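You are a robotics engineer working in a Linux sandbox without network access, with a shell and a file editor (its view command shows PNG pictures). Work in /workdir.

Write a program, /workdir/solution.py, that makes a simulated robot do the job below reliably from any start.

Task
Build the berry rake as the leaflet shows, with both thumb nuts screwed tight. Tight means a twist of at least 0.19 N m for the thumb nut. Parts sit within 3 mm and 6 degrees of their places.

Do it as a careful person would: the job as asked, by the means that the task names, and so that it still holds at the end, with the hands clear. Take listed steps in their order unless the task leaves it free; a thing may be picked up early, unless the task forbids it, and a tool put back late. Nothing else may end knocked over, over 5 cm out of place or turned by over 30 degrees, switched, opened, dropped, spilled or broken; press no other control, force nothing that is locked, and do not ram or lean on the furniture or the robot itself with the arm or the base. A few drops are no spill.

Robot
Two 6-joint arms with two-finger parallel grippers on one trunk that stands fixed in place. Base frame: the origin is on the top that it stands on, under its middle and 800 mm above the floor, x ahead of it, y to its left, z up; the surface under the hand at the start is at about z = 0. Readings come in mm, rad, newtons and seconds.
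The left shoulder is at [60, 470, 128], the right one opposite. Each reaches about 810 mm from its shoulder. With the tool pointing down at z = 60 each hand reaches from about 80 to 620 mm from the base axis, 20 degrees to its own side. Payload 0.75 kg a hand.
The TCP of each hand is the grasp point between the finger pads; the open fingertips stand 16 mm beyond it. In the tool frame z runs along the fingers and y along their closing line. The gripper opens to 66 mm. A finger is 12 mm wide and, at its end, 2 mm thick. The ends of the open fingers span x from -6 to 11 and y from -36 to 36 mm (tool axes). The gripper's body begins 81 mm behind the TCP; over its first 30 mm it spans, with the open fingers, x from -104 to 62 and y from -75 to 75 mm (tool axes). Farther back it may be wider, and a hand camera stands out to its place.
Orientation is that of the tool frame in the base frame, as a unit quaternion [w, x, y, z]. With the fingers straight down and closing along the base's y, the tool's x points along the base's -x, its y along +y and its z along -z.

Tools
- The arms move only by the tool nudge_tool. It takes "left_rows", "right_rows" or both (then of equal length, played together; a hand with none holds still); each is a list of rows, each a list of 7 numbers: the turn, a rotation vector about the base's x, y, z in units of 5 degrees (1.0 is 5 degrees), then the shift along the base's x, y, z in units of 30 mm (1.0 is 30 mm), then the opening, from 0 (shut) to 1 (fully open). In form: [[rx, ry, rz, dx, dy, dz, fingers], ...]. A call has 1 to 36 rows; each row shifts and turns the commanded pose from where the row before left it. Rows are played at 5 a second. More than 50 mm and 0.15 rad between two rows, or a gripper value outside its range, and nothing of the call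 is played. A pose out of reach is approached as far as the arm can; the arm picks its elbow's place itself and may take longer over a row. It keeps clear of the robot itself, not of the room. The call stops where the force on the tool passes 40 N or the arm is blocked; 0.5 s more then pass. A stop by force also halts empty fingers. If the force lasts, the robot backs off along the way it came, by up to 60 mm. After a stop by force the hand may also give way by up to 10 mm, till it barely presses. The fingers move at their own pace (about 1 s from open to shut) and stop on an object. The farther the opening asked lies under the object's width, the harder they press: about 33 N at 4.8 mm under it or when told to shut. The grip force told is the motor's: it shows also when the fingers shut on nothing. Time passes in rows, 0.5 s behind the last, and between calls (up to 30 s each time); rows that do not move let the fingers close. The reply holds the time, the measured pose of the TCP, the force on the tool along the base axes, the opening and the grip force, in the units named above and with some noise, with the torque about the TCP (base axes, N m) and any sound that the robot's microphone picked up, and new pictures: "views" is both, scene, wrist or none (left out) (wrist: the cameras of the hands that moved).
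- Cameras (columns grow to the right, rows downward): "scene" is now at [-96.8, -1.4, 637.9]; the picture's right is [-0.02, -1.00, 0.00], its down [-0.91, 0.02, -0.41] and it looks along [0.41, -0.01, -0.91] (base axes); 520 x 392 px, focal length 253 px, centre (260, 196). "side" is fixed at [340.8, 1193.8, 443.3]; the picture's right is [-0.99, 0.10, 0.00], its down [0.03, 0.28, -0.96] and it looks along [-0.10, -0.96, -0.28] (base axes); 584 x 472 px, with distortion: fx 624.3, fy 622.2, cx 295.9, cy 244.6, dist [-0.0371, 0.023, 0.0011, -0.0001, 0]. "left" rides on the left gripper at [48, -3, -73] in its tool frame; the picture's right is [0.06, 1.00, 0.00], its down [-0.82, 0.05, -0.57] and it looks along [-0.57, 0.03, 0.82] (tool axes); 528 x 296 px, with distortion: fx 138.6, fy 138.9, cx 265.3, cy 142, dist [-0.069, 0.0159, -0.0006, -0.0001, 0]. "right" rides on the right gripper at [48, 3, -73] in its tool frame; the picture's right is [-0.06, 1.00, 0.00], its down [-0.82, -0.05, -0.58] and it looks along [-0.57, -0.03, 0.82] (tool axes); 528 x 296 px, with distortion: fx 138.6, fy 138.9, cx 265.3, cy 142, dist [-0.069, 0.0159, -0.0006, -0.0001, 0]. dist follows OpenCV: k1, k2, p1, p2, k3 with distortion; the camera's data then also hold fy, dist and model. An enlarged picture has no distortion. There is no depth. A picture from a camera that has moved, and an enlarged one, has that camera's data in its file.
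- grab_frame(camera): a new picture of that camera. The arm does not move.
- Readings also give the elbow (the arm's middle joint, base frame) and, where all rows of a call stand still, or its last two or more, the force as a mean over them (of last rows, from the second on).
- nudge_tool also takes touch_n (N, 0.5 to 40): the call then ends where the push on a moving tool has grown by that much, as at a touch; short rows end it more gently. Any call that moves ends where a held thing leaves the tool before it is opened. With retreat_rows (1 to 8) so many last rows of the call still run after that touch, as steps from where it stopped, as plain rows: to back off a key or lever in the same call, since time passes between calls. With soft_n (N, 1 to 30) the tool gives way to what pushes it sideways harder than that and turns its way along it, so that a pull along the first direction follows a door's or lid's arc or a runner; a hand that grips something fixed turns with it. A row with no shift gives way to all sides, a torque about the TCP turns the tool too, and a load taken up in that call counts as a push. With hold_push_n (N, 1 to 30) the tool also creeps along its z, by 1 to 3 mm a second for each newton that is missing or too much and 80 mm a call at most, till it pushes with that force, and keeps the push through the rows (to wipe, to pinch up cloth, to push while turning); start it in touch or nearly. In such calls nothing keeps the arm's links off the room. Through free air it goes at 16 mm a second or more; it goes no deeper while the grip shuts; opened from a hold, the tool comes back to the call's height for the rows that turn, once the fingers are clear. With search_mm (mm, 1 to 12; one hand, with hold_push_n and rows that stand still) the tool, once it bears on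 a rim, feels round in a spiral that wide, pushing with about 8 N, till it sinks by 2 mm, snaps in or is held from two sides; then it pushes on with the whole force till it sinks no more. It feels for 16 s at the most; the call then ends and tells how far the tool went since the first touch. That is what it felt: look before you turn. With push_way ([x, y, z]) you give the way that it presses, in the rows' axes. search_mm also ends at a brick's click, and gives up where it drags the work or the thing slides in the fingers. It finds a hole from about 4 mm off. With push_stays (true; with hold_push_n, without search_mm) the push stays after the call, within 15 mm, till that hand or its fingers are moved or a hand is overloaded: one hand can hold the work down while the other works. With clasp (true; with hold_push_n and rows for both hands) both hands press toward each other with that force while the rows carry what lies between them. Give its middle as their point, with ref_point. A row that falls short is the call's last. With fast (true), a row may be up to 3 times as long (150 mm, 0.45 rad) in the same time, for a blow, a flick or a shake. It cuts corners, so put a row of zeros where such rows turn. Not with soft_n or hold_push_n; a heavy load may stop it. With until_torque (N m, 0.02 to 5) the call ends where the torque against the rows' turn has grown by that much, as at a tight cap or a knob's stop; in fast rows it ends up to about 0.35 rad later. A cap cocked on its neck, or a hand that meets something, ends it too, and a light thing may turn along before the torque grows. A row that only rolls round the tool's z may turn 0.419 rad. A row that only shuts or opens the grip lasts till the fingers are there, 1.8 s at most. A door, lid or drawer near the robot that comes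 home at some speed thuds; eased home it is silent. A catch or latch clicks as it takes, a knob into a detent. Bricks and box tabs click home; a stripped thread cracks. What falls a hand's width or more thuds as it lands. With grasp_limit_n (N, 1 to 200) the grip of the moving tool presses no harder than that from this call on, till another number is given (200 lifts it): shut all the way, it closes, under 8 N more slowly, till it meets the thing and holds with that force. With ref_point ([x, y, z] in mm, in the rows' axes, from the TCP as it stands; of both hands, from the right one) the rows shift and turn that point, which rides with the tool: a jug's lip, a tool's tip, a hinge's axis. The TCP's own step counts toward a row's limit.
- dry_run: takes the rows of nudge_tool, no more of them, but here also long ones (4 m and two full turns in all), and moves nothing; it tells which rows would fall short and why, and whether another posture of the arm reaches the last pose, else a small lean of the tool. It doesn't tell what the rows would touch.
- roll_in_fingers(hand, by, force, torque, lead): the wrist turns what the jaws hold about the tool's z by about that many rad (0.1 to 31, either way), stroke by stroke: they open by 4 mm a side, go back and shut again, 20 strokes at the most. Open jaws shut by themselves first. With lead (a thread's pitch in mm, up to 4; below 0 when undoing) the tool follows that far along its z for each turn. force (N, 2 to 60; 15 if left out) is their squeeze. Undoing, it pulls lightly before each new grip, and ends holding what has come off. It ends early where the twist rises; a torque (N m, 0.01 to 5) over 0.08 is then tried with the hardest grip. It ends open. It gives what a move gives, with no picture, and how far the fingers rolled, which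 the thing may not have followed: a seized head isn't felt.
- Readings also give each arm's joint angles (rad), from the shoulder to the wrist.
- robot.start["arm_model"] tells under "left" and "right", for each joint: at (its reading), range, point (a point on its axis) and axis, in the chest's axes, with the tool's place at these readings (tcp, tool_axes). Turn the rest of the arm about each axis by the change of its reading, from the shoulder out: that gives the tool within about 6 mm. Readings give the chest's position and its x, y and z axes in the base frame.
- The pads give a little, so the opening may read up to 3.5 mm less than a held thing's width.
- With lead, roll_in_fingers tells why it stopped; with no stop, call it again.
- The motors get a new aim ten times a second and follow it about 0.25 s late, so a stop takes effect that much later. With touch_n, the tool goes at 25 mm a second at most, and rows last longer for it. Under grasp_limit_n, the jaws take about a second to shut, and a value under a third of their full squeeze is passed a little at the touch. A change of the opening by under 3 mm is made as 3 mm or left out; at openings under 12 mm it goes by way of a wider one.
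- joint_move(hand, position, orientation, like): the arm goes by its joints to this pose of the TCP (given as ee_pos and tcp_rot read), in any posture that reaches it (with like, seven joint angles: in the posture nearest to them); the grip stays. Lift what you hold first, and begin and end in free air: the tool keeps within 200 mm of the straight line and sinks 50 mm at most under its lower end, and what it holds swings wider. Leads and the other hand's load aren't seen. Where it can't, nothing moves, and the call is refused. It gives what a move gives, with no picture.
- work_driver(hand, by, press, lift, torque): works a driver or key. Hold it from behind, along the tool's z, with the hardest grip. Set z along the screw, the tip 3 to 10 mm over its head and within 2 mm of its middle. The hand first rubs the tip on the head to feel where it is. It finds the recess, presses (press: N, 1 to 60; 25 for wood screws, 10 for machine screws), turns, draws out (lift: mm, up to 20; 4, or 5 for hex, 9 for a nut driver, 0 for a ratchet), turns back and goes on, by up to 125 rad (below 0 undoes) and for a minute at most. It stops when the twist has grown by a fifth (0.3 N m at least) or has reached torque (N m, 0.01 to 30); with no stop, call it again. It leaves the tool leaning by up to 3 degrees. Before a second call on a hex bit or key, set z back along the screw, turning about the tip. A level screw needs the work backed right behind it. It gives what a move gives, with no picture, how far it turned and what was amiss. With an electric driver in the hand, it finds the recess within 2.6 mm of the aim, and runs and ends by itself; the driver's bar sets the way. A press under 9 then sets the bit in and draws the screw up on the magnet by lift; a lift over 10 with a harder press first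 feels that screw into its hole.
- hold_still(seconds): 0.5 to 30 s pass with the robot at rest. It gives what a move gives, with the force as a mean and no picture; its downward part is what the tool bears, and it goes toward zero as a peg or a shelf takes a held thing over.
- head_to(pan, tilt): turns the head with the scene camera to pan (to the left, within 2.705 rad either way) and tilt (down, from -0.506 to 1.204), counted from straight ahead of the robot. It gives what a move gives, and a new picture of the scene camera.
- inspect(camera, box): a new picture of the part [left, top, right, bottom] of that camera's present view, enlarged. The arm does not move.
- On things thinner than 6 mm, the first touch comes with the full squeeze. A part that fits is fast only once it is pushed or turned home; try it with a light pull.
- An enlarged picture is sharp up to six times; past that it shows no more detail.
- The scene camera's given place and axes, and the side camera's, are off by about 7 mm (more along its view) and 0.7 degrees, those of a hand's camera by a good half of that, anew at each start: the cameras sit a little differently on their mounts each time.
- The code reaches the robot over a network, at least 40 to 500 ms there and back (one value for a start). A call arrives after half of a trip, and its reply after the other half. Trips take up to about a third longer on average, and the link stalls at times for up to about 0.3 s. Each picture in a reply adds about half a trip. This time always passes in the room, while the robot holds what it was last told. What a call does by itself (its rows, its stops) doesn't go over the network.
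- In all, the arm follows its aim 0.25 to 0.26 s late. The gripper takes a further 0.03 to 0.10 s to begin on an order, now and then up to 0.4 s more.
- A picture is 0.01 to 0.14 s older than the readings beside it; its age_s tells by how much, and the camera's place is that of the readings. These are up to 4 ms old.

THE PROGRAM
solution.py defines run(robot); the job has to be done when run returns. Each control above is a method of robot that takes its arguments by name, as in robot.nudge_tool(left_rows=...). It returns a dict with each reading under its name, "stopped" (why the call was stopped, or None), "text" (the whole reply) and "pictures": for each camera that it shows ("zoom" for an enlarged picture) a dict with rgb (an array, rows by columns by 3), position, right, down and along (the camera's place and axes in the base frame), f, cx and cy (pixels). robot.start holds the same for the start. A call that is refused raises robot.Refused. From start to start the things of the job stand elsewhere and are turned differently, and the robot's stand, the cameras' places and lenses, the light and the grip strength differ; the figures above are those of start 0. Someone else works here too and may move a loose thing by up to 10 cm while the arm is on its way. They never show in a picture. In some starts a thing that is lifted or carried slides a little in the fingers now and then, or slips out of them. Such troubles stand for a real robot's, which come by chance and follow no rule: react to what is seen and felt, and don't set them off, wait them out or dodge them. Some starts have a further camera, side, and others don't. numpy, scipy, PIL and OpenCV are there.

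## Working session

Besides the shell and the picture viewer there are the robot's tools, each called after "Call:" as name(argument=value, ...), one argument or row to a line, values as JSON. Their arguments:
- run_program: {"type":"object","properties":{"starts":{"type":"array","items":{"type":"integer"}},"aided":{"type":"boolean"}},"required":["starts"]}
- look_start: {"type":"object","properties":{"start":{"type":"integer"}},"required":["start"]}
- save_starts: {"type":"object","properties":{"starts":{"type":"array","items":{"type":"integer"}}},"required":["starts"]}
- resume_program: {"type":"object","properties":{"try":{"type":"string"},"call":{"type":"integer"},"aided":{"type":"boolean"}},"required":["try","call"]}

Start 0 reads:
clock: 0.0
left_ee_pos: [311.6, 166.7, 233.3]
left_tcp_rot: [-0.007, 0.003, 1.0, 0.009]
left_wrist_force: [0.3, 0.7, -0.7]
left_moment: [0.0, 0.06, 0.02]
left_opening: 66.0
left_gripper_force: 0.1
left_joint angles: [0.878, 0.133, 0.0, 1.384, 0.0, 1.646, 0.873]
left_elbow: [122.9, 394.0, 416.8]
right_ee_pos: [333.2, -110.9, 232.4]
right_tcp_rot: [-0.008, -0.005, 1.0, -0.009]
right_wrist_force: [0.1, -0.5, -0.8]
right_moment: [-0.04, -0.01, -0.02]
right_opening: 66.0
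right_gripper_force: 0.1
right_joint angles: [0.92, 0.351, 0.0, 1.075, 0.002, 1.738, 0.909]
right_elbow: [156.2, -343.0, 389.0]
chest position: [-0.0, 0.2, 127.8]
chest axes: [[1.0, -0.0002, 0.0], [0.0002, 1.0, 0.0], [0.0, 0.0, 1.0]]
head pan, tilt: [-0.023, 1.147]
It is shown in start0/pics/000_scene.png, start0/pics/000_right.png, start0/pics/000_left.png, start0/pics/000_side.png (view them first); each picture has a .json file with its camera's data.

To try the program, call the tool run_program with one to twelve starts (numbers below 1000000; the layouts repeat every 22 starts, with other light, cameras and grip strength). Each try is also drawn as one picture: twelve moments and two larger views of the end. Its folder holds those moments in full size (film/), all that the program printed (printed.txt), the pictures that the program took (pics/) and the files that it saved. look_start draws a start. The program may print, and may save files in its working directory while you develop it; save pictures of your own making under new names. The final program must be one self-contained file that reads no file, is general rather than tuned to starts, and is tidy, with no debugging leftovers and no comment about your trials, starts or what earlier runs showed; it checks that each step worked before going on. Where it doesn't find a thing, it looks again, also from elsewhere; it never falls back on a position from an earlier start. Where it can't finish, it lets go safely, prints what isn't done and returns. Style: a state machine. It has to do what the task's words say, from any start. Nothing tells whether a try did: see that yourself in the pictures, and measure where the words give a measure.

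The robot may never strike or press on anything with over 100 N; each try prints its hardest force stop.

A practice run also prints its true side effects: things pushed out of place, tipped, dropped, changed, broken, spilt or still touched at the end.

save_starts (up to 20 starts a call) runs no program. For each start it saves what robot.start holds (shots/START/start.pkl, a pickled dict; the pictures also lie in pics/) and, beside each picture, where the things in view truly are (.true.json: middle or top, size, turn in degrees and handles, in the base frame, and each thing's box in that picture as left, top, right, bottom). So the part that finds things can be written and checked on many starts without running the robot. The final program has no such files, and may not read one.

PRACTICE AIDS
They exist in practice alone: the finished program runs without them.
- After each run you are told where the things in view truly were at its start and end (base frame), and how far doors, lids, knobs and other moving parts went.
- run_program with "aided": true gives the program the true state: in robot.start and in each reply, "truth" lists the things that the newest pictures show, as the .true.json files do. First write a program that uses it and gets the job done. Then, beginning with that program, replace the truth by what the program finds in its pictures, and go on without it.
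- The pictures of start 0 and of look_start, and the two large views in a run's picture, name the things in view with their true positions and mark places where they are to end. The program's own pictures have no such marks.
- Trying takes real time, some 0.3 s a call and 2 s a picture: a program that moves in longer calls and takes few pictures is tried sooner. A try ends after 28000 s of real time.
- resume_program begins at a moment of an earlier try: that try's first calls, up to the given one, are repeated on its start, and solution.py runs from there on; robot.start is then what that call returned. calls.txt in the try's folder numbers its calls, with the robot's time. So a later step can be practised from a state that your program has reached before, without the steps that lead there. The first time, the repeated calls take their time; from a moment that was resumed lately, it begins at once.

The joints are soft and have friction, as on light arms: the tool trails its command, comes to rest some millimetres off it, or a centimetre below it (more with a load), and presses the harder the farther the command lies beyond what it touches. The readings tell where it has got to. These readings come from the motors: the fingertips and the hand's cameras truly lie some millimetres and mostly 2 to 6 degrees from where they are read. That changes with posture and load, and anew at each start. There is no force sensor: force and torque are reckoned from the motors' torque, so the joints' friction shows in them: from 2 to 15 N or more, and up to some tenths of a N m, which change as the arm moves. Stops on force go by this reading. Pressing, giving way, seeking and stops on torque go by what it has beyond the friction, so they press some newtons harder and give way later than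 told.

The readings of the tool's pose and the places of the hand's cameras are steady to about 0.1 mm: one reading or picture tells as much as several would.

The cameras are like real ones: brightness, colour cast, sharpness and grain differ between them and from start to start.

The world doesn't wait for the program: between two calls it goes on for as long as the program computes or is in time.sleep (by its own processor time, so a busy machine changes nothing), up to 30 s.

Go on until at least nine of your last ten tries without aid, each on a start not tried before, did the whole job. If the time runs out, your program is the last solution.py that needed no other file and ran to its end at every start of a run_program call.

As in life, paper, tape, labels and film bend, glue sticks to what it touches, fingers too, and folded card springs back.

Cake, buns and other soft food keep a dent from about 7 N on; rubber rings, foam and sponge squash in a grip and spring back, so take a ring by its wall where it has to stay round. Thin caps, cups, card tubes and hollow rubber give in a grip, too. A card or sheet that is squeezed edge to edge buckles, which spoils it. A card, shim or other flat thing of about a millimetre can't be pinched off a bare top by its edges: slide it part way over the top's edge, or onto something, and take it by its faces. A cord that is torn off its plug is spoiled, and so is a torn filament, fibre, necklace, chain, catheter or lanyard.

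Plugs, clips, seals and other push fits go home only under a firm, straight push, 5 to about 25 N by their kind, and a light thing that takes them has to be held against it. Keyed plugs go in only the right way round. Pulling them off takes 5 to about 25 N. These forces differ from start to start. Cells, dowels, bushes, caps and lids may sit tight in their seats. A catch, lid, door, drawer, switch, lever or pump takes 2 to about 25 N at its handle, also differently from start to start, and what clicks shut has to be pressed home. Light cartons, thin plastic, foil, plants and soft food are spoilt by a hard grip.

```bash
cd /workdir; ls -laR . | head -50; for f in start0/pics/*.json; do echo $f; cat $f; echo; done; nproc; free -g; python3 -V
```

```text
.:
total 16
drwxr-xr-x  4 agent agent 4096 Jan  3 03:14 .
drwxr-xr-x 22 root  root  4096 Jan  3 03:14 ..
drwxr-xr-x  2 agent agent 4096 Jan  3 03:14 pics
drwxr-xr-x  3 agent agent 4096 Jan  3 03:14 start0

./pics:
total 8
drwxr-xr-x 2 agent agent 4096 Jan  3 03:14 .
drwxr-xr-x 4 agent agent 4096 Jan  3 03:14 ..

./start0:
total 12
drwxr-xr-x 3 agent agent 4096 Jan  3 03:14 .
drwxr-xr-x 4 agent agent 4096 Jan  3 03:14 ..
drwxr-xr-x 2 agent agent 4096 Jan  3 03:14 pics

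./start0/pics:
total 1252
drwxr-xr-x 2 agent agent   4096 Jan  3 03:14 .
drwxr-xr-x 3 agent agent   4096 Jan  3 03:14 ..
-rw-r--r-- 1 agent agent    271 Jan  1  1970 000_left.json
-rw-r--r-- 1 agent agent 232633 Jan  1  1970 000_left.png
-rw-r--r-- 1 agent agent    277 Jan  1  1970 000_right.json
-rw-r--r-- 1 agent agent 266549 Jan  1  1970 000_right.png
-rw-r--r-- 1 agent agent    194 Jan  1  1970 000_scene.json
-rw-r--r-- 1 agent agent 330111 Jan  1  1970 000_scene.png
-rw-r--r-- 1 agent agent    274 Jan  1  1970 000_side.json
-rw-r--r-- 1 agent agent 421019 Jan  1  1970 000_side.png
start0/pics/000_left.json
{"position": [264.0, 163.8, 307.3], "right": [-0.0546, 0.9983, 0.018], "down": [0.8255, 0.035, 0.5633], "along": [0.5618, 0.0456, -0.826], "f": 138.6, "cx": 265.3, "cy": 142.0, "fy": 138.9, "dist": [-0.069, 0.0159, -0.0006, -0.0001, 0], "model": "radial", "age_s": 0.039}
start0/pics/000_right.json
{"position": [287.2, -106.8, 305.4], "right": [0.0501, 0.9986, -0.0186], "down": [0.8262, -0.0309, 0.5626], "along": [0.5612, -0.0435, -0.8265], "f": 138.6, "cx": 265.3, "cy": 142.0, "fy": 138.9, "dist": [-0.069, 0.0159, -0.0006, -0.0001, 0], "model": "radial", "age_s": 0.032}
start0/pics/000_scene.json
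{"position": [-96.8, -1.4, 637.9], "right": [-0.0221, -0.9998, 0.0], "down": [-0.9109, 0.0202, -0.4121], "along": [0.412, -0.0091, -0.9111], "f": 253.2, "cx": 260.0, "cy": 196.0, "age_s": 0.016}
start0/pics/000_side.json
{"position": [340.8, 1193.8, 443.3], "right": [-0.9946, 0.1042, 0.0], "down": [0.0289, 0.2757, -0.9608], "along": [-0.1001, -0.9556, -0.2772], "f": 624.3, "cx": 295.9, "cy": 244.6, "fy": 622.2, "dist": [-0.0371, 0.023, 0.0011, -0.0001, 0], "model": "radial", "age_s": 0.065}
2
               total        used        free      shared  buff/cache   available
Mem:               3           0           3           0           0           3
Swap:              0           0           0
Python 3.13.15
```

View /workdir/start0/pics/000_scene.png

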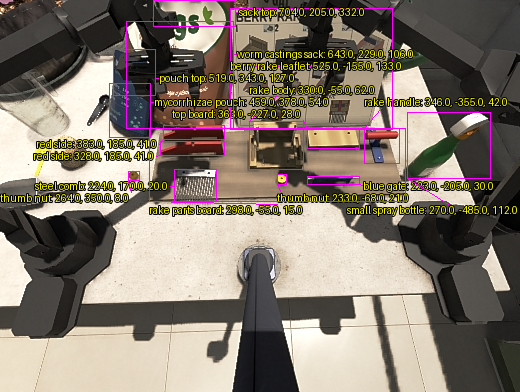

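View /workdir/start0/pics/000_right.png

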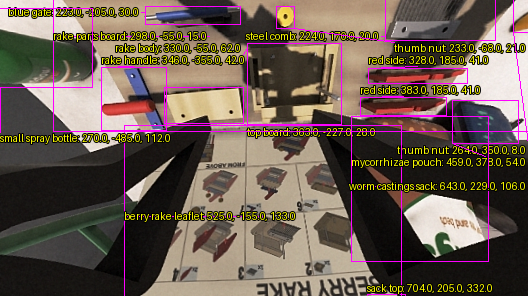

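View /workdir/start0/pics/000_left.png

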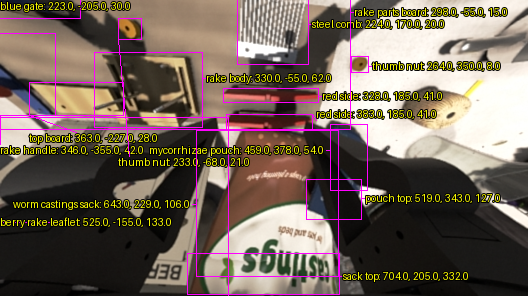

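View /workdir/start0/pics/000_side.png

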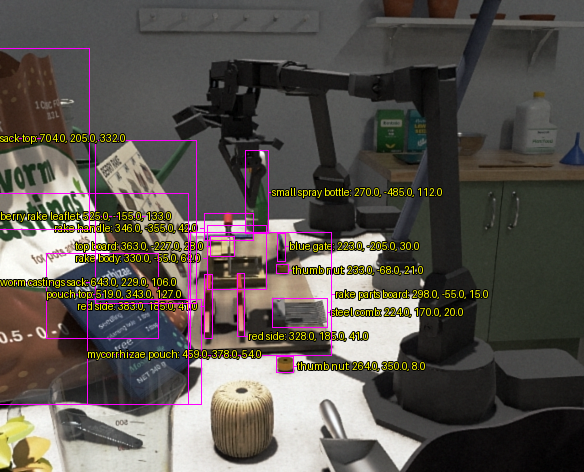

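Call:
save_starts(
  starts=[0,1,2,3,4,5,6,7,8,9,10,11,12,13,14,15,16,17,18,19],
)

```text
shots/0: start.pkl, pics/000_scene.true.json, pics/000_right.true.json, pics/000_left.true.json, pics/000_side.true.json
shots/1: start.pkl, pics/000_scene.true.json, pics/000_right.true.json, pics/000_left.true.json, pics/000_side.true.json
shots/2: start.pkl, pics/000_scene.true.json, pics/000_right.true.json, pics/000_left.true.json, pics/000_side.true.json
shots/3: start.pkl, pics/000_scene.true.json, pics/000_right.true.json, pics/000_left.true.json, pics/000_side.true.json
shots/4: start.pkl, pics/000_scene.true.json, pics/000_right.true.json, pics/000_left.true.json, pics/000_side.true.json
shots/5: start.pkl, pics/000_scene.true.json, pics/000_right.true.json, pics/000_left.true.json, pics/000_side.true.json
shots/6: start.pkl, pics/000_scene.true.json, pics/000_right.true.json, pics/000_left.true.json, pics/000_side.true.json
shots/7: start.pkl, pics/000_scene.true.json, pics/000_right.true.json, pics/000_left.true.json, pics/000_side.true.json
shots/8: start.pkl, pics/000_scene.true.json, pics/000_right.true.json, pics/000_left.true.json, pics/000_side.true.json
shots/9: start.pkl, pics/000_scene.true.json, pics/000_right.true.json, pics/000_left.true.json, pics/000_side.true.json
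shots/10: start.pkl, pics/000_scene.true.json, pics/000_right.true.json, pics/000_left.true.json, pics/000_side.true.json
shots/11: start.pkl, pics/000_scene.true.json, pics/000_right.true.json, pics/000_left.true.json, pics/000_side.true.json
shots/12: start.pkl, pics/000_scene.true.json, pics/000_right.true.json, pics/000_left.true.json, pics/000_side.true.json
shots/13: start.pkl, pics/000_scene.true.json, pics/000_right.true.json, pics/000_left.true.json, pics/000_side.true.json
shots/14: start.pkl, pics/000_scene.true.json, pics/000_right.true.json, pics/000_left.true.json, pics/000_side.true.json
shots/15: start.pkl, pics/000_scene.true.json, pics/000_right.true.json, pics/000_left.true.json, pics/000_side.true.json
shots/16: start.pkl, pics/000_scene.true.json, pics/000_right.true.json, pics/000_left.true.json, pics/000_side.true.json
shots/17: start.pkl, pics/000_scene.true.json, pics/000_right.true.json, pics/000_left.true.json, pics/000_side.true.json
shots/18: start.pkl, pics/000_scene.true.json, pics/000_right.true.json, pics/000_left.true.json, pics/000_side.true.json
shots/19: start.pkl, pics/000_scene.true.json, pics/000_right.true.json, pics/000_left.true.json, pics/000_side.true.json
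```

```bash
cd /workdir; ls -R shots | head -40; cat shots/0/pics/*scene*.true.json
```

```text
shots:
0
1
10
11
12
13
14
15
16
17
18
19
2
3
4
5
6
7
8
9

shots/0:
pics
start.pkl

shots/0/pics:
000_left.json
000_left.png
000_left.true.json
000_right.json
000_right.png
000_right.true.json
000_scene.json
000_scene.png
000_scene.true.json
000_side.json
000_side.png
000_side.true.json

{"time_s": 0.0, "things": [{"name": "steel comb", "centre": [224.0, 170.0, 20.0], "size": [106.0, 92.0, 14.0], "yaw": -94.0, "tilt": 0, "foot_top_z": [13.0, 27.0], "box": [174, 169, 216, 201]}, {"name": "red side", "centre": [383.0, 185.0, 41.0], "size": [180.0, 8.0, 56.0], "yaw": -90.0, "tilt": 0, "foot_top_z": [13.0, 69.0], "box": [163, 125, 224, 139]}, {"name": "red side", "centre": [328.0, 185.0, 41.0], "size": [180.0, 8.0, 56.0], "yaw": -90.0, "tilt": 0, "foot_top_z": [13.0, 69.0], "box": [160, 141, 224, 155]}, {"name": "blue gate", "centre": [223.0, -205.0, 30.0], "size": [139.0, 8.0, 34.0], "yaw": -90.0, "tilt": 0, "foot_top_z": [13.0, 47.0], "box": [307, 176, 359, 184]}, {"name": "top board", "centre": [363.0, -227.0, 28.0], "size": [144.0, 58.0, 10.0], "yaw": -90.0, "tilt": 0, "foot_top_z": [23.0, 33.0], "box": [307, 129, 359, 148]}, {"name": "rake handle", "centre": [346.0, -355.0, 42.0], "size": [124.0, 90.0, 58.0], "yaw": 0.0, "tilt": 0, "foot_top_z": [13.0, 71.0], "box": [364, 128, 399, 163]}, {"name": "thumb nut", "centre": [233.0, -68.0, 21.0], "size": [26.0, 26.0, 16.0], "yaw": 179.0, "tilt": 0, "foot_top_z": [13.0, 29.0], "box": [277, 174, 286, 184]}, {"name": "thumb nut", "centre": [264.0, 350.0, 8.0], "size": [26.0, 26.0, 16.0], "yaw": -109.0, "tilt": 0, "foot_top_z": [0.0, 16.0], "box": [128, 171, 139, 180]}, {"name": "rake body", "centre": [330.0, -55.0, 62.0], "size": [152.0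, 115.0, 98.0], "yaw": -90.0, "tilt": 0, "foot_top_z": [13.0, 111.0], "box": [249, 121, 303, 169]}, {"name": "rake parts board", "centre": [298.0, -55.0, 15.0], "size": [700.0, 225.0, 29.0], "yaw": -90.0, "tilt": 0, "foot_top_z": [0.0, 29.0], "box": [149, 128, 405, 201]}, {"name": "berry rake leaflet", "centre": [525.0, -155.0, 133.0], "size": [420.0, 193.0, 265.0], "yaw": -90.0, "tilt": 0, "foot_top_z": [0.0, 265.0], "box": [230, 8, 392, 129]}, {"name": "pouch top", "centre": [519.0, 343.0, 127.0], "corners": [[587.0, 390.0, 163.0], [526.0, 420.0, 92.0], [454.0, 300.0, 92.0], [508.0, 260.0, 163.0]], "top_z": 176.0, "box": [113, 49, 155, 95]}, {"name": "mycorrhizae pouch", "centre": [459.0, 378.0, 54.0], "size": [152.0, 52.0, 100.0], "yaw": -121.0, "tilt": 43, "foot_top_z": [0.0, 109.0], "box": [109, 83, 150, 137]}, {"name": "worm castings sack", "centre": [643.0, 229.0, 106.0], "size": [431.0, 413.0, 211.0], "yaw": -125.0, "tilt": 0, "foot_top_z": [0.0, 211.0], "box": [126, 21, 233, 128]}, {"name": "small spray bottle", "centre": [270.0, -485.0, 112.0], "size": [99.0, 52.0, 225.0], "yaw": 110.0, "tilt": 0, "foot_top_z": [0.0, 225.0], "box": [407, 112, 490, 178]}, {"name": "sack top", "centre": [704.0, 205.0, 332.0], "corners": [[768.0, 378.0, 297.0], [696.0, 356.0, 213.0], [603.0, 54.0, 225.0], [764.0, 97.0, 213.0]], "top_z": 477.0, "box": [153, 0, 235, 26]}]}
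```

```bash
cd /workdir; cat > /tmp/a.py <<'E'
import pickle, json, glob, numpy as np
d=pickle.load(open('shots/0/start.pkl','rb'))
for k,v in d.items():
    if k=='pictures':
        for c,p in v.items(): print(c,{a:(b.shape if hasattr(b,'shape') else b) for a,b in p.items()})
    else: print(k, v)
for s in range(20):
    th={}
    for f in glob.glob(f'shots/{s}/pics/*.true.json'):
        for t in json.load(open(f))['things']:
            th[(t['name'],tuple(t['centre']))]=t
    print('---',s)
    for (n,c),t in sorted(th.items()):
        if 'size' in t: print('  ',n,c,t['size'],t['yaw'],t['tilt'])
E
python3 /tmp/a.py | head -150
```

```text
stopped None
text clock: 0.0
left_ee_pos: [311.6, 166.7, 233.3]
left_tcp_rot: [-0.007, 0.003, 1.0, 0.009]
left_wrist_force: [0.3, 0.7, -0.7]
left_moment: [0.0, 0.06, 0.02]
left_opening: 66.0
left_gripper_force: 0.1
left_joint angles: [0.878, 0.133, 0.0, 1.384, 0.0, 1.646, 0.873]
left_elbow: [122.9, 394.0, 416.8]
right_ee_pos: [333.2, -110.9, 232.4]
right_tcp_rot: [-0.008, -0.005, 1.0, -0.009]
right_wrist_force: [0.1, -0.5, -0.8]
right_moment: [-0.04, -0.01, -0.02]
right_opening: 66.0
right_gripper_force: 0.1
right_joint angles: [0.92, 0.351, 0.0, 1.075, 0.002, 1.738, 0.909]
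right_elbow: [156.2, -343.0, 389.0]
chest position: [-0.0, 0.2, 127.8]
chest axes: [[1.0, -0.0002, 0.0], [0.0002, 1.0, 0.0], [0.0, 0.0, 1.0]]
head pan, tilt: [-0.023, 1.147]
clock 0.0
left_ee_pos [311.6, 166.7, 233.3]
left_tcp_rot [-0.007, 0.003, 1.0, 0.009]
left_wrist_force [0.3, 0.7, -0.7]
left_moment [0.0, 0.06, 0.02]
left_opening 66.0
left_gripper_force 0.1
left_joint angles [0.878, 0.133, 0.0, 1.384, 0.0, 1.646, 0.873]
left_elbow [122.9, 394.0, 416.8]
right_ee_pos [333.2, -110.9, 232.4]
right_tcp_rot [-0.008, -0.005, 1.0, -0.009]
right_wrist_force [0.1, -0.5, -0.8]
right_moment [-0.04, -0.01, -0.02]
right_opening 66.0
right_gripper_force 0.1
right_joint angles [0.92, 0.351, 0.0, 1.075, 0.002, 1.738, 0.909]
right_elbow [156.2, -343.0, 389.0]
chest position [-0.0, 0.2, 127.8]
chest axes [[1.0, -0.0002, 0.0], [0.0002, 1.0, 0.0], [0.0, 0.0, 1.0]]
head pan, tilt [-0.023, 1.147]
scene {'position': (3,), 'right': (3,), 'down': (3,), 'along': (3,), 'f': 253.2, 'cx': 260.0, 'cy': 196.0, 'age_s': 0.016, 'rgb': (392, 520, 3)}
right {'position': (3,), 'right': (3,), 'down': (3,), 'along': (3,), 'f': 138.6, 'cx': 265.3, 'cy': 142.0, 'fy': 138.9, 'dist': (5,), 'model': 'radial', 'age_s': 0.032, 'rgb': (296, 528, 3)}
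left {'position': (3,), 'right': (3,), 'down': (3,), 'along': (3,), 'f': 138.6, 'cx': 265.3, 'cy': 142.0, 'fy': 138.9, 'dist': (5,), 'model': 'radial', 'age_s': 0.039, 'rgb': (296, 528, 3)}
side {'position': (3,), 'right': (3,), 'down': (3,), 'along': (3,), 'f': 624.3, 'cx': 295.9, 'cy': 244.6, 'fy': 622.2, 'dist': (5,), 'model': 'radial', 'age_s': 0.065, 'rgb': (472, 584, 3)}
arm_model {'left': {'at': [0.8779, 0.13352, 0.0, 1.38474, 0.00052, 1.64619, 0.87266], 'range': [[-3.05433, 3.05433], [-1.81514, 1.22173], [0.0, 0.0], [0.03491, 3.10669], [-3.05433, 3.05433], [-1.8326, 2.19911], [-3.05433, 3.05433]], 'point': [[60.0, 470.0, -48.0], [60.0, 470.0, 0.0], [60.0, 470.0, 0.0], [123.2, 393.9, 289.4], [250.8, 240.2, 300.0], [314.6, 163.4, 305.2], [313.0, 165.2, 200.5]], 'axis': [[0.0, 0.0, -1.0], [0.7694, 0.6388, 0.0], [0.0, 0.0, 0.0], [0.7694, 0.6388, 0.0], [-0.6379, 0.7683, -0.0526], [0.7694, 0.6388, -0.0005], [0.015, -0.0172, 0.9997]], 'slides': [False, False, False, False, False, False, False], 'tcp': [311.7, 166.8, 105.5], 'tool_axes': [[-0.9999, 0.0043, 0.0143], [0.0046, 0.9998, 0.0172], [-0.0142, 0.0172, -0.9998]]}, 'right': {'at': [0.91996, 0.35151, 0.0, 1.07565, 0.00209, 1.73852, 0.90914], 'range': [[-3.05433, 3.05433], [-1.81514, 1.22173], [0.0, 0.0], [0.03491, 3.10669], [-3.05433, 3.05433], [-1.8326, 2.19911], [-3.05433, 3.05433]], 'point': [[60.0, -470.0, -48.0], [60.0, -470.0, 0.0], [60.0, -470.0, 0.0], [156.5, -343.3, 261.2], [276.4, -185.9, 289.8], [336.4, -107.1, 304.1], [334.7, -109.0, 199.4]], 'axis': [[0.0, 0.0, 1.0], [-0.7955, 0.6059, 0.0], [0.0, 0.0, 0.0], [-0.7955, 0.6059, 0.0], [0.5997, 0.7874, 0.143], [-0.7957, 0.6057, 0.0021], [-0.0163, -0.018, -0.9997]], 'slides': [False, False, False, False, False, False, False], 'tcp': [333.2, -110.7, 104.4], 'tool_axes':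 [[-0.9998, -0.0102, 0.0157], [-0.0105, 0.9998, -0.0178], [-0.0155, -0.018, -0.9997]]}}
--- 0
   berry rake leaflet (525.0, -155.0, 133.0) [420.0, 193.0, 265.0] -90.0 0
   blue gate (223.0, -205.0, 30.0) [139.0, 8.0, 34.0] -90.0 0
   mycorrhizae pouch (459.0, 378.0, 54.0) [152.0, 52.0, 100.0] -121.0 43
   rake body (330.0, -55.0, 62.0) [152.0, 115.0, 98.0] -90.0 0
   rake handle (346.0, -355.0, 42.0) [124.0, 90.0, 58.0] 0.0 0
   rake parts board (298.0, -55.0, 15.0) [700.0, 225.0, 29.0] -90.0 0
   red side (328.0, 185.0, 41.0) [180.0, 8.0, 56.0] -90.0 0
   red side (383.0, 185.0, 41.0) [180.0, 8.0, 56.0] -90.0 0
   small spray bottle (270.0, -485.0, 112.0) [99.0, 52.0, 225.0] 110.0 0
   steel comb (224.0, 170.0, 20.0) [106.0, 92.0, 14.0] -94.0 0
   thumb nut (233.0, -68.0, 21.0) [26.0, 26.0, 16.0] 179.0 0
   thumb nut (264.0, 350.0, 8.0) [26.0, 26.0, 16.0] -109.0 0
   top board (363.0, -227.0, 28.0) [144.0, 58.0, 10.0] -90.0 0
   worm castings sack (643.0, 229.0, 106.0) [431.0, 413.0, 211.0] -125.0 0
--- 1
   ball of twine (326.0, 346.0, 35.0) [73.0, 73.0, 70.0] -88.0 0
   blue gate (223.0, -405.0, 30.0) [139.0, 8.0, 34.0] -90.0 0
   dry leaf (426.0, 639.0, 2.0) [26.0, 11.0, 5.0] -48.0 0
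   measuring jug (475.0, 440.0, 73.0) [173.0, 120.0, 145.0] 0.0 0
   measuring spoon (510.0, 306.0, 4.0) [122.0, 39.0, 19.0] -25.0 10
   mycorrhizae pouch (459.0, 178.0, 54.0) [152.0, 52.0, 100.0] -121.0 43
   plant label (328.0, 435.0, 1.0) [62.0, 105.0, 2.0] -90.0 0
   potting scoop (215.0, 364.0, 21.0) [219.0, 75.0, 41.0] -91.0 0
   rake body (330.0, -255.0, 62.0) [152.0, 115.0, 98.0] -90.0 0
   rake handle (346.0, -555.0, 42.0) [124.0, 90.0, 58.0] 0.0 0
   red side (328.0, -15.0, 41.0) [180.0, 8.0, 56.0] -90.0 0
   red side (383.0, -15.0, 41.0) [180.0, 8.0, 56.0] -90.0 0
   steel comb (227.0, -75.0, 20.0) [106.0, 92.0, 14.0] -90.0 0
   thumb nut (263.0, 126.0, 8.0) [26.0, 26.0, 16.0] 93.0 0
   thumb nut (287.0, 8.0, 21.0) [26.0, 26.0, 16.0] -174.0 0
   top board (363.0, -427.0, 28.0) [144.0, 58.0, 10.0] -90.0 0
--- 2
   berry rake leaflet (525.0, -205.0, 133.0) [420.0, 193.0, 265.0] -90.0 0
   blue gate (223.0, -255.0, 30.0) [139.0, 8.0, 34.0] -90.0 0
   mycorrhizae pouch (459.0, 328.0, 54.0) [152.0, 52.0, 100.0] -121.0 43
   rake body (330.0, -105.0, 62.0) [152.0, 115.0, 98.0] -90.0 0
   rake handle (346.0, -405.0, 42.0) [124.0, 90.0, 58.0] 0.0 0
   rake parts board (298.0, -105.0, 15.0) [700.0, 225.0, 29.0] -90.0 0
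   red side (328.0, 135.0, 41.0) [180.0, 8.0, 56.0] -90.0 0
   red side (383.0, 135.0, 41.0) [180.0, 8.0, 56.0] -90.0 0
   small spray bottle (270.0, -535.0, 112.0) [99.0, 52.0, 225.0] 110.0 0
   steel comb (263.0, 45.0, 20.0) [106.0, 92.0, 14.0] -90.0 0
   thumb nut (169.0, 158.0, 8.0) [26.0, 26.0, 16.0] -155.0 0
   thumb nut (318.0, 278.0, 8.0) [26.0, 26.0, 16.0] -63.0 0
   top board (363.0, -277.0, 28.0) [144.0, 58.0, 10.0] -90.0 0
   worm castings sack (643.0, 179.0, 106.0) [431.0, 413.0, 211.0] -125.0 0
--- 3
   ball of twine (316.0, 535.0, 35.0) [73.0, 73.0, 70.0] -95.0 0
   berry rake leaflet (525.0, -155.0, 133.0) [420.0, 193.0, 265.0] -90.0 0
   blue gate (223.0, -205.0, 30.0) [139.0, 8.0, 34.0] -90.0 0
   mycorrhizae pouch (459.0, 378.0, 54.0) [152.0, 52.0, 100.0] -121.0 43
   rake body (330.0, -55.0, 62.0) [152.0, 115.0, 98.0] -90.0 0
   rake handle (346.0, -355.0, 42.0) [124.0, 90.0, 58.0] 0.0 0
   rake parts board (298.0, -55.0, 15.0) [700.0, 225.0, 29.0] -90.0 0
   red side (328.0, 185.0, 41.0) [180.0, 8.0, 56.0] -90.0 0
   red side (383.0, 185.0, 41.0) [180.0, 8.0, 56.0] -90.0 0
   steel comb (216.0, 124.0, 20.0) [106.0, 92.0, 14.0] 98.0 0
   thumb nut (245.0, 345.0, 8.0) [26.0, 26.0, 16.0] 45.0 0
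   thumb nut (249.0, 288.0, 21.0) [26.0, 26.0, 16.0] -153.0 0
   top board (363.0, -227.0, 28.0) [144.0, 58.0, 10.0] -90.0 0
   worm castings sack (643.0, 229.0, 106.0) [431.0, 413.0, 211.0] -125.0 0
--- 4
   berry rake leaflet (525.0, -155.0, 133.0) [420.0, 193.0, 265.0] -90.0 0
   blue gate (223.0, -205.0, 30.0) [139.0, 8.0, 34.0] -90.0 0
   mycorrhizae pouch (459.0, 378.0, 54.0) [152.0, 52.0, 100.0] -121.0 43
   potting scoop (231.0, 488.0, 21.0) [219.0, 75.0, 41.0] -85.0 0
   rake body (330.0, -55.0, 62.0) [152.0, 115.0, 98.0] -90.0 0
   rake handle (346.0, -355.0, 42.0) [124.0, 90.0, 58.0] 0.0 0
   rake parts board (298.0, -55.0, 15.0) [700.0, 225.0, 29.0] -90.0 0
   red side (328.0, 185.0, 41.0) [180.0, 8.0, 56.0] -90.0 0
   red side (383.0, 185.0, 41.0) [180.0, 8.0, 56.0] -90.0 0
   steel comb (263.0, 95.0, 20.0) [106.0, 92.0, 14.0] -90.0 0
   thumb nut (160.0, 129.0, 8.0) [26.0, 26.0, 16.0] 149.0 0
   thumb nut (278.0, 242.0, 21.0) [26.0, 26.0, 16.0] -70.0 0
   top board (363.0, -227.0, 28.0) [144.0, 58.0, 10.0] -90.0 0
   worm castings sack (643.0, 229.0, 106.0) [431.0, 413.0, 211.0] -125.0 0
--- 5
   ball of twine (314.0, 433.0, 35.0) [73.0, 73.0, 70.0] -94.0 0
   berry rake leaflet (525.0, -255.0, 133.0) [420.0, 193.0, 265.0] -90.0 0
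   blue gate (223.0, -305.0, 30.0) [139.0, 8.0, 34.0] -90.0 0
   mycorrhizae pouch (459.0, 278.0, 54.0) [152.0, 52.0, 100.0] -121.0 43
   rake body (331.0, -155.0, 62.0) [152.0, 115.0, 98.0] -90.0 0
   rake handle (346.0, -455.0, 42.0) [124.0, 90.0, 58.0] 0.0 0
   rake parts board (298.0, -155.0, 15.0) [700.0, 225.0, 29.0] -90.0 0
   red side (328.0, 85.0, 41.0) [180.0, 8.0, 56.0] -90.0 0
   red side (383.0, 85.0, 41.0) [180.0, 8.0, 56.0] -90.0 0
   steel comb (236.0, -4.0, 20.0) [106.0, 92.0, 14.0] -10.0 0
   thumb nut (128.0, 72.0, 8.0) [26.0, 26.0, 16.0] 140.0 0
   thumb nut (174.0, 114.0, 11.0) [26.0, 26.0, 16.0] 175.0 41
   top board (363.0, -327.0, 28.0) [144.0, 58.0, 10.0] -90.0 0
   worm castings sack (643.0, 129.0, 106.0) [431.0, 413.0, 211.0] -125.0 0
--- 6
   ball of twine (316.0, 525.0, 35.0) [73.0, 73.0, 70.0] -93.0 0
   berry rake leaflet (525.0, -155.0, 133.0) [420.0, 193.0, 265.0] -90.0 0
   blue gate (223.0, -205.0, 30.0) [139.0, 8.0, 34.0] -90.0 0
   mycorrhizae pouch (459.0, 378.0, 54.0) [152.0, 52.0, 100.0] -121.0 43
   rake body (330.0, -55.0, 62.0) [152.0, 115.0, 98.0] -90.0 0
   rake handle (346.0, -355.0, 42.0) [124.0, 90.0, 58.0] 0.0 0
   rake parts board (298.0, -55.0, 15.0) [700.0, 225.0, 29.0] -90.0 0
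   red side (328.0, 185.0, 41.0) [180.0, 8.0, 56.0] -90.0 0
   red side (383.0, 185.0, 41.0) [180.0, 8.0, 56.0] -90.0 0
   steel comb (150.0, 203.0, 12.0) [106.0, 92.0, 14.0] -92.0 12
   thumb nut (271.0, 293.0, 21.0) [26.0, 26.0, 16.0] -51.0 0
```

```bash
cd /workdir; cat > /tmp/m.py <<'E'
from PIL import Image
import pickle
for k in range(2):
    W=Image.new('RGB',(520*3,392*3))
    for i in range(9):
        s=k*9+i
        d=pickle.load(open(f'shots/{s}/start.pkl','rb'))
        W.paste(Image.fromarray(d['pictures']['scene']['rgb']),(520*(i%3),392*(i//3)))
    W.save(f'/tmp/m{k}.png')
E
python3 /tmp/m.py
```

```text
(no output)
```

View /tmp/m0.png

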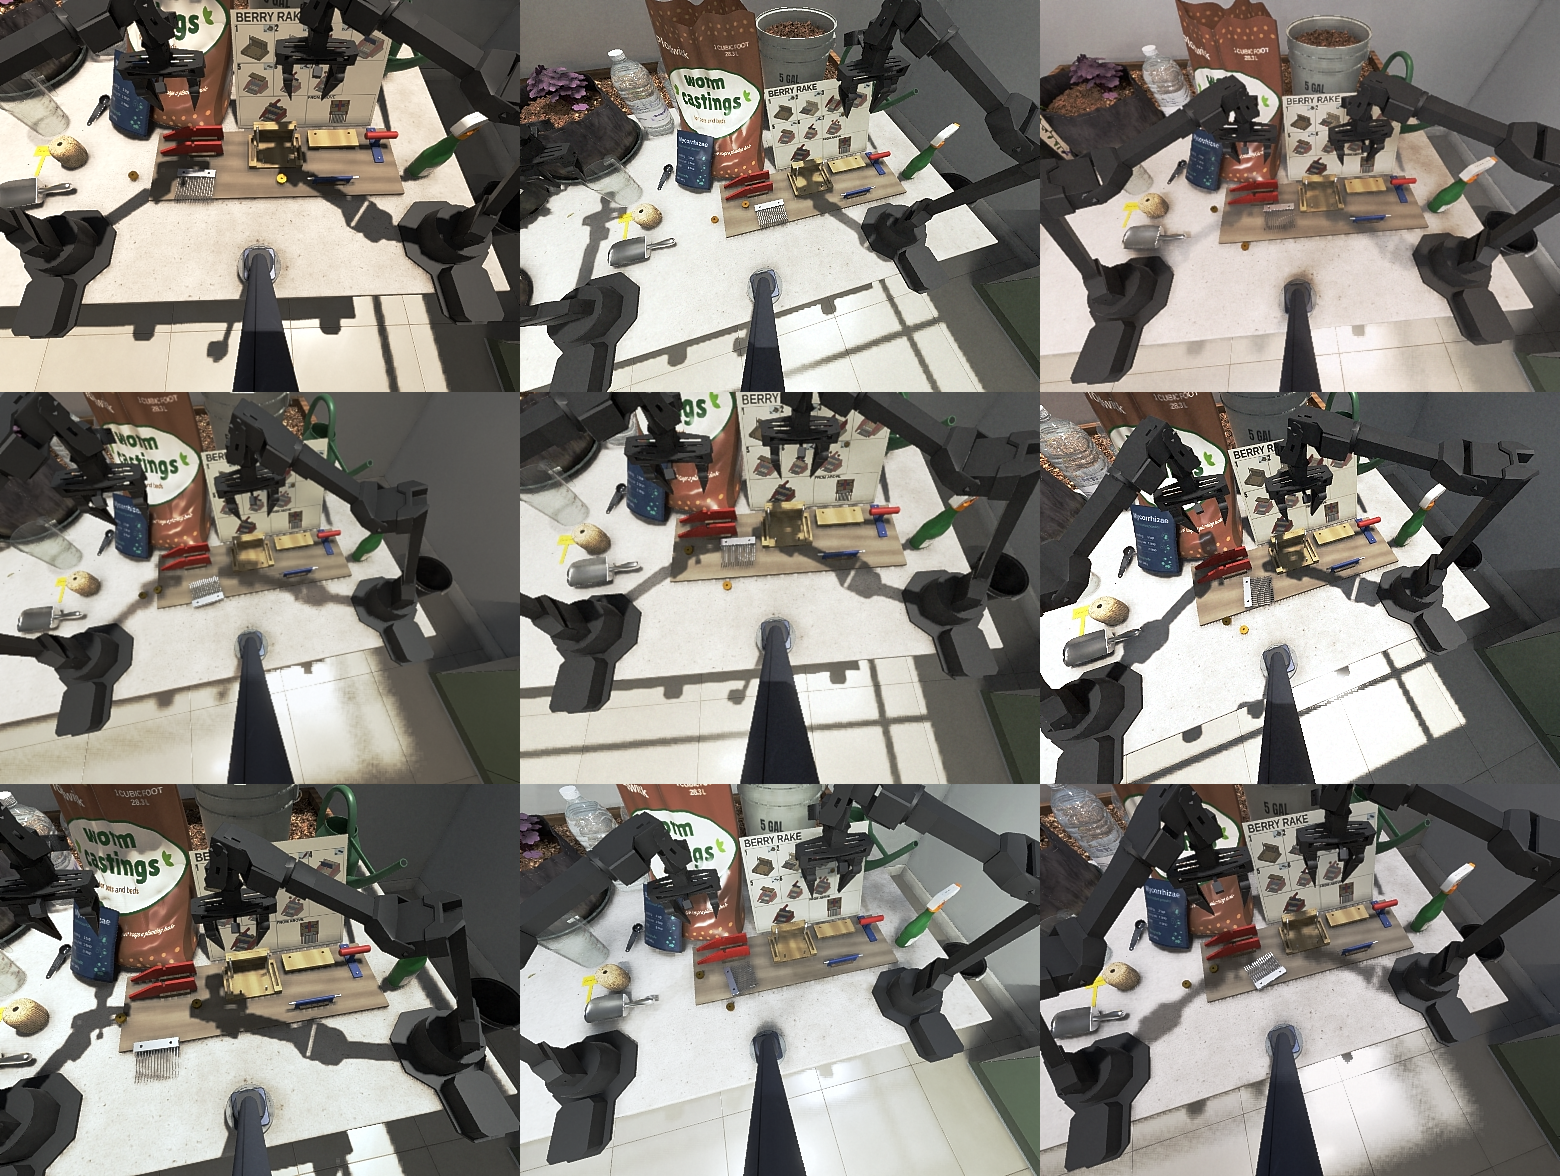

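```bash
cd /workdir; cat > /tmp/a.py <<'E'
import pickle, json, glob, numpy as np
for s in range(20):
    th={}
    d=pickle.load(open(f'shots/{s}/start.pkl','rb'))
    for f in glob.glob(f'shots/{s}/pics/*.true.json'):
        for t in json.load(open(f))['things']:
            th[(t['name'],tuple(t['centre']))]=t
    o=[]
    for (n,c),t in sorted(th.items()):
        if n in('rake body','steel comb','thumb nut'): o.append(f"{n.split()[1]} {[int(x) for x in c]} y{int(t['yaw'])} t{t['tilt']}")
    print(s,' | '.join(o), list(d['pictures']), d['arm_model']['left']['point'][0], d['left_ee_pos'], d['right_ee_pos'], d['pictures']['scene']['position'], d['pictures']['scene']['f'])
E
python3 /tmp/a.py
cat > solution.py <<'E'
import numpy as np
from PIL import Image
def run(robot):
    r=robot.nudge_tool(left_rows=[[0,0,0,-1,1,0.3,1]]*5,right_rows=[[0,0,0,-1,-1,0.3,1]]*5)
    print(r['text'])
    r=robot.head_to(pan=-0.2,tilt=0.85)
    print(r['text'])
    p=r['pictures']['scene']
    def px(P):
        d=np.array(P)-p['position']
        return p['cx']+p['f']*d@p['right']/(d@p['along']),p['cy']+p['f']*d@p['down']/(d@p['along'])
    a=px([620,55,265]);b=px([430,-365,0])
    print(a,b)
    x0,y0,x1,y1=a[0]-8,a[1]-8,b[0]+25,b[1]+8
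    r=robot.inspect(camera='scene',box=[x0,y0,x1,y1])
    print(r['text'], r['pictures']['zoom']['rgb'].shape)
    for i in range(2):
        for j in range(2):
            r=robot.inspect(camera='scene',box=[x0+(x1-x0)*i*.45,y0+(y1-y0)*j*.45,x0+(x1-x0)*(i*.45+.55),y0+(y1-y0)*(j*.45+.55)])
    for P in ([330,-55,50],[355,185,40],[224,170,20],[223,-205,30],[363,-227,28],[346,-355,42]):
        u,v=px(P)
        r=robot.inspect(camera='scene',box=[u-43,v-32,u+43,v+32])
E
```

```text
0 body [330, -55, 62] y-90 t0 | comb [224, 170, 20] y-94 t0 | nut [233, -68, 21] y179 t0 | nut [264, 350, 8] y-109 t0 ['scene', 'right', 'left', 'side'] [60.0, 470.0, -48.0] [311.6, 166.7, 233.3] [333.2, -110.9, 232.4] [-96.8  -1.4 637.9] 253.2
1 body [330, -255, 62] y-90 t0 | comb [227, -75, 20] y-90 t0 | nut [263, 126, 8] y93 t0 | nut [287, 8, 21] y-174 t0 ['scene', 'right', 'left', 'side'] [60.0, 470.0, -48.0] [394.3, 469.6, 201.8] [295.5, -332.9, 346.3] [-91.  -18.8 645.2] 195.5
2 body [330, -105, 62] y-90 t0 | comb [263, 45, 20] y-90 t0 | nut [169, 158, 8] y-155 t0 | nut [318, 278, 8] y-63 t0 ['scene', 'right', 'left', 'side'] [60.0, 470.0, -48.0] [336.2, 106.0, 232.5] [304.3, -178.5, 234.1] [-85.   -5.7 649.2] 207.7
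3 body [330, -55, 62] y-90 t0 | comb [216, 124, 20] y98 t0 | nut [245, 345, 8] y45 t0 | nut [249, 288, 21] y-153 t0 ['scene', 'right', 'left', 'side'] [60.0, 470.0, -48.0] [279.3, 217.8, 316.8] [281.2, -60.8, 277.0] [-96.5 -12.2 639. ] 199.1
4 body [330, -55, 62] y-90 t0 | comb [263, 95, 20] y-90 t0 | nut [160, 129, 8] y149 t0 | nut [278, 242, 21] y-70 t0 ['scene', 'right', 'left', 'side'] [60.0, 470.0, -48.0] [307.8, 174.7, 233.8] [341.8, -80.3, 231.9] [-100.2   -4.2  635.3] 229.4
5 body [331, -155, 62] y-90 t0 | comb [236, -4, 20] y-10 t0 | nut [128, 72, 8] y140 t0 | nut [174, 114, 11] y175 t41 ['scene', 'right', 'left', 'side'] [60.0, 470.0, -48.0] [348.1, 57.1, 232.0] [308.1, -171.9, 233.7] [-98.2 -23.1 640.2] 209.7
6 body [330, -55, 62] y-90 t0 | comb [150, 203, 12] y-92 t12 | nut [271, 293, 21] y-51 t0 | nut [278, 99, 21] y29 t0 ['scene', 'right', 'left', 'side'] [60.0, 470.0, -48.0] [325.4, 263.1, 283.9] [286.1, -26.9, 232.0] [-87.3 -12.3 647.6] 265.2
7 body [330, -155, 62] y-90 t0 | comb [245, 39, 20] y10 t0 | nut [154, 89, 8] y137 t0 | nut [283, 171, 21] y-5 t0 ['scene', 'right', 'left', 'side'] [60.0, 470.0, -48.0] [336.1, 107.3, 232.3] [282.8, -212.3, 291.1] [-95.8 -16.  640.3] 206.0
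8 body [330, -155, 62] y-90 t0 | comb [238, 2, 20] y109 t0 | nut [265, 251, 8] y29 t0 | nut [287, 158, 21] y81 t0 ['scene', 'right', 'left', 'side'] [60.0, 470.0, -48.0] [285.5, 40.7, 273.5] [290.8, -202.0, 280.5] [-99.7 -17.1 637.4] 214.8
9 comb [263, -55, 20] y-90 t0 | nut [169, 51, 13] y-109 t90 | nut [233, 167, 8] y-20 t0 ['scene', 'right', 'left', 'side'] [60.0, 470.0, -48.0] [394.9, 468.2, 248.8] [376.9, -438.2, 256.0] [-83.5 -28.6 657.1] 228.4
10 body [330, -255, 62] y-90 t0 | comb [230, -9, 20] y96 t0 | nut [254, 142, 8] y-137 t0 | nut [290, 79, 21] y-175 t0 ['scene', 'right', 'left', 'side'] [60.0, 470.0, -48.0] [286.9, 20.8, 232.3] [331.6, -334.8, 315.0] [-90.2 -33.6 651.8] 213.7
11 comb [263, -105, 20] y-90 t0 | nut [144, -70, 8] y-13 t0 | nut [231, -208, 21] y135 t0 ['scene', 'right', 'left', 'side'] [60.0, 470.0, -48.0] [394.5, 471.1, 201.7] [328.3, -473.0, 350.9] [-102.9  -32.8  640. ] 213.4
12 body [330, -255, 62] y-90 t0 | comb [139, -89, 14] y-7 t8 | nut [282, 5, 21] y144 t0 | nut [316, 110, 8] y120 t0 ['scene', 'right', 'left', 'side'] [60.0, 470.0, -48.0] [394.0, 469.0, 201.4] [262.9, -326.7, 362.0] [-99.4 -44.1 648.9] 210.6
13 body [330, -205, 62] y-90 t0 | comb [237, -47, 20] y-78 t0 | nut [126, 56, 8] y107 t0 | nut [274, 166, 8] y-85 t0 ['scene', 'right', 'left', 'side'] [60.0, 470.0, -48.0] [288.0, 11.7, 231.6] [318.9, -270.6, 235.1] [-94.2 -24.8 644.1] 238.4
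14 body [330, -55, 62] y-90 t0 | comb [263, 95, 20] y-90 t0 | nut [283, 208, 21] y-34 t0 | nut [289, 331, 8] y83 t0 ['scene', 'right', 'left', 'side'] [60.0, 470.0, -48.0] [306.7, 177.8, 265.7] [343.6, -69.3, 231.5] [-75.8  -6.6 661. ] 225.4
15 body [330, -55, 62] y-90 t0 | comb [180, 136, 20] y-97 t0 | nut [263, 188, 21] y102 t0 | nut [296, 335, 8] y147 t0 ['scene', 'right', 'left', 'side'] [60.0, 470.0, -48.0] [355.0, 221.5, 234.1] [328.7, -123.5, 233.0] [-95.5  -8.1 639.4] 269.8
16 comb [263, -105, 20] y-90 t0 | nut [175, -82, 10] y-19 t32 | nut [271, -16, 21] y47 t0 ['scene', 'right', 'left', 'side'] [60.0, 470.0, -48.0] [394.2, 471.8, 201.6] [329.0, -468.5, 344.8] [-97.9 -18.8 639.2] 235.5
17 body [330, -155, 62] y-90 t0 | comb [143, 119, 18] y155 t14 | nut [246, 241, 8] y-180 t0 | nut [252, -21, 21] y108 t0 ['scene', 'right', 'left', 'side'] [60.0, 470.0, -48.0] [280.1, 68.5, 263.7] [301.3, -185.9, 288.8] [-88.6 -15.8 646.9] 213.2
18 body [330, -155, 62] y-90 t0 | comb [263, -5, 20] y-90 t0 | nut [243, 117, 21] y-107 t0 | nut [282, 169, 21] y74 t0 ['scene', 'right', 'left', 'side'] [60.0, 470.0, -48.0] [338.3, 100.6, 232.3] [311.6, -165.2, 233.2] [-97.8 -25.4 641.2] 224.4
19 body [330, -255, 62] y-90 t0 | comb [263, -105, 20] y-90 t0 | nut [293, 0, 21] y-62 t0 | nut [302, 136, 8] y45 t0 ['scene', 'right', 'left', 'side'] [60.0, 470.0, -48.0] [395.9, 468.6, 289.0] [339.2, -402.4, 296.1] [-97.1 -18.7 639.8] 217.8
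```

Call:
run_program(
  starts=[0],
)

```text
start 0: the program ran to its end; ended at 4 s after 13 calls; force stops 0; side effects: none; picture: runs/002_start0/film.png
truly, at the start (base frame, mm): steel comb middle [224.0, 170.0, 20.0], turned -94.0 degrees; red side middle [383.0, 185.0, 41.0], turned -90.0 degrees; red side middle [328.0, 185.0, 41.0], turned -90.0 degrees; blue gate middle [223.0, -205.0, 30.0], turned -90.0 degrees; top board middle [363.0, -227.0, 28.0], turned -90.0 degrees; rake handle middle [346.0, -355.0, 42.0], turned 0.0 degrees; thumb nut middle [233.0, -68.0, 21.0], turned 179.0 degrees; thumb nut middle [264.0, 350.0, 8.0], turned -109.0 degrees; rake body middle [330.0, -55.0, 62.0], turned -90.0 degrees; rake parts board middle [298.0, -55.0, 15.0], turned -90.0 degrees; berry rake leaflet middle [525.0, -155.0, 133.0], turned -90.0 degrees; pouch top middle [519.0, 343.0, 127.0]; mycorrhizae pouch middle [459.0, 378.0, 54.0], turned -121.0 degrees; worm castings sack middle [643.0, 229.0, 106.0], turned -125.0 degrees; small spray bottle middle [270.0, -485.0, 112.0], turned 110.0 degrees; sack top middle [704.0, 205.0, 332.0]
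truly, at the end (base frame, mm): steel comb middle [224.0, 170.0, 20.0], turned -94.0 degrees; red side middle [383.0, 185.0, 41.0], turned -90.0 degrees; red side middle [328.0, 185.0, 41.0], turned -90.0 degrees; blue gate middle [223.0, -205.0, 30.0], turned -90.0 degrees; top board middle [363.0, -227.0, 28.0], turned -90.0 degrees; rake handle middle [346.0, -355.0, 42.0], turned 0.0 degrees; thumb nut middle [233.0, -68.0, 21.0], turned 179.0 degrees; thumb nut middle [264.0, 350.0, 8.0], turned -109.0 degrees; small spray bottle middle [270.0, -485.0, 112.0], turned 110.0 degrees; rake parts board middle [298.0, -55.0, 15.0], turned -90.0 degrees; rake body middle [330.0, -55.0, 62.0], turned -90.0 degrees; ball of twine middle [333.0, 534.0, 35.0], turned -90.0 degrees; mycorrhizae pouch middle [459.0, 378.0, 54.0], turned -121.0 degrees; pouch top middle [519.0, 343.0, 127.0]; berry rake leaflet middle [525.0, -155.0, 133.0], turned -90.0 degrees; potting scoop middle [211.0, 609.0, 21.0], turned -82.0 degrees
clock: 1.6
left_ee_pos: [163.9, 315.1, 284.8]
left_tcp_rot: [-0.002, 0.003, 1.0, 0.002]
left_wrist_force: [1.7, -2.2, 3.5]
left_moment: [-0.11, 0.04, -0.08]
left_opening: 66.0
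left_gripper_force: 0.0
left_joint angles: [0.979, -0.545, 0.0, 1.883, 0.0, 1.808, 0.974]
left_elbow: [2.0, 557.1, 416.1]
right_ee_pos: [185.5, -258.6, 282.1]
right_tcp_rot: [-0.003, -0.005, 1.0, -0.004]
right_wrist_force: [3.1, 3.4, 3.1]
right_moment: [0.04, -0.12, 0.09]
right_opening: 66.0
right_gripper_force: 0.0
right_joint angles: [1.035, -0.353, 0.0, 1.751, 0.0, 1.754, 1.025]
right_elbow: [36.1, -510.9, 429.9]
left joints allow a turn about the tool's z of: [4.014, -1.92]
right joints allow a turn about the tool's z of: [1.92, -4.014]
chest position: [-0.0, 0.2, 127.8]
chest axes: [[1.0, 0.0, 0.0], [0.0, 1.0, 0.0], [0.0, 0.0, 1.0]]
head pan, tilt: [-0.023, 1.147]
clock: 2.8
left_ee_pos: [163.0, 315.6, 284.5]
left_tcp_rot: [-0.002, 0.003, 1.0, 0.003]
left_wrist_force: [3.4, -2.3, 3.3]
left_moment: [-0.1, 0.02, -0.11]
left_opening: 66.0
left_gripper_force: 0.0
left_joint angles: [0.983, -0.546, 0.0, 1.885, 0.0, 1.81, 0.977]
left_elbow: [2.0, 556.9, 414.9]
right_ee_pos: [185.3, -259.5, 281.6]
right_tcp_rot: [-0.003, -0.004, 1.0, -0.005]
right_wrist_force: [3.9, 3.6, 4.1]
right_moment: [0.06, -0.06, 0.11]
right_opening: 66.0
right_gripper_force: 0.0
right_joint angles: [1.035, -0.354, 0.0, 1.752, 0.0, 1.756, 1.025]
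right_elbow: [35.0, -510.9, 430.0]
chest position: [-0.0, 0.2, 127.8]
chest axes: [[1.0, 0.0, 0.0], [0.0, 1.0, 0.0], [0.0, 0.0, 1.0]]
head pan, tilt: [-0.201, 0.85]
(np.float64(188.02596163452614), np.float64(112.58866447833296)) (np.float64(329.7188115363235), np.float64(198.4095760482964))
2.98 times; it has an f, cx and cy of its own (392, 520, 3)
```

```bash
cd /workdir; ls -R runs/002_start0; cat runs/002_start0/calls.txt; cat > /tmp/mont.py <<'E'
import sys
from PIL import Image
def mont(files,out,cols=2,scale=1.0):
    ims=[Image.open(f).convert('RGB') for f in files]
    ims=[i.resize((int(i.width*scale),int(i.height*scale)),Image.LANCZOS) for i in ims]
    w=max(i.width for i in ims);h=max(i.height for i in ims)
    rows=(len(ims)+cols-1)//cols
    W=Image.new('RGB',(w*cols,h*rows))
    for k,i in enumerate(ims): W.paste(i,(w*(k%cols),h*(k//cols)))
    W.save(out)
if __name__=='__main__':
    mont(sys.argv[4:],sys.argv[1],int(sys.argv[2]),float(sys.argv[3]))
E
mkdir -p tools; cp /tmp/mont.py tools/
```

```text
runs/002_start0:
calls.txt
film
film.png
pics
printed.txt
solution.py

runs/002_start0/film:
00_0s.png
01_0s.png
02_0s.png
03_3s.png
04_3s.png
05_3s.png
06_3s.png
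07_3s.png
08_3s.png
09_4s.png
10_4s.png
11_4s.png

runs/002_start0/pics:
000_left.json
000_left.png
000_right.json
000_right.png
000_scene.json
000_scene.png
000_side.json
000_side.png
002_scene.json
002_scene.png
003_zoom.json
003_zoom.png
004_zoom.json
004_zoom.png
005_zoom.json
005_zoom.png
006_zoom.json
006_zoom.png
007_zoom.json
007_zoom.png
008_zoom.json
008_zoom.png
009_zoom.json
009_zoom.png
010_zoom.json
010_zoom.png
011_zoom.json
011_zoom.png
012_zoom.json
012_zoom.png
013_zoom.json
013_zoom.png
1 1.6 s nudge_tool
2 2.8 s head_to
3 2.9 s inspect
4 3.0 s inspect
5 3.1 s inspect
6 3.2 s inspect
7 3.3 s inspect
8 3.4 s inspect
9 3.5 s inspect
10 3.5 s inspect
11 3.6 s inspect
12 3.7 s inspect
13 3.8 s inspect
```

```bash
cd /workdir; python3 tools/mont.py /tmp/o.png 2 1.6 runs/002_start0/pics/00{4,6,5,7}_zoom.png; python3 tools/mont.py /tmp/o2.png 3 1 runs/002_start0/pics/0{08,09,10,11,12,13}_zoom.png
```

```text
(no output)
```

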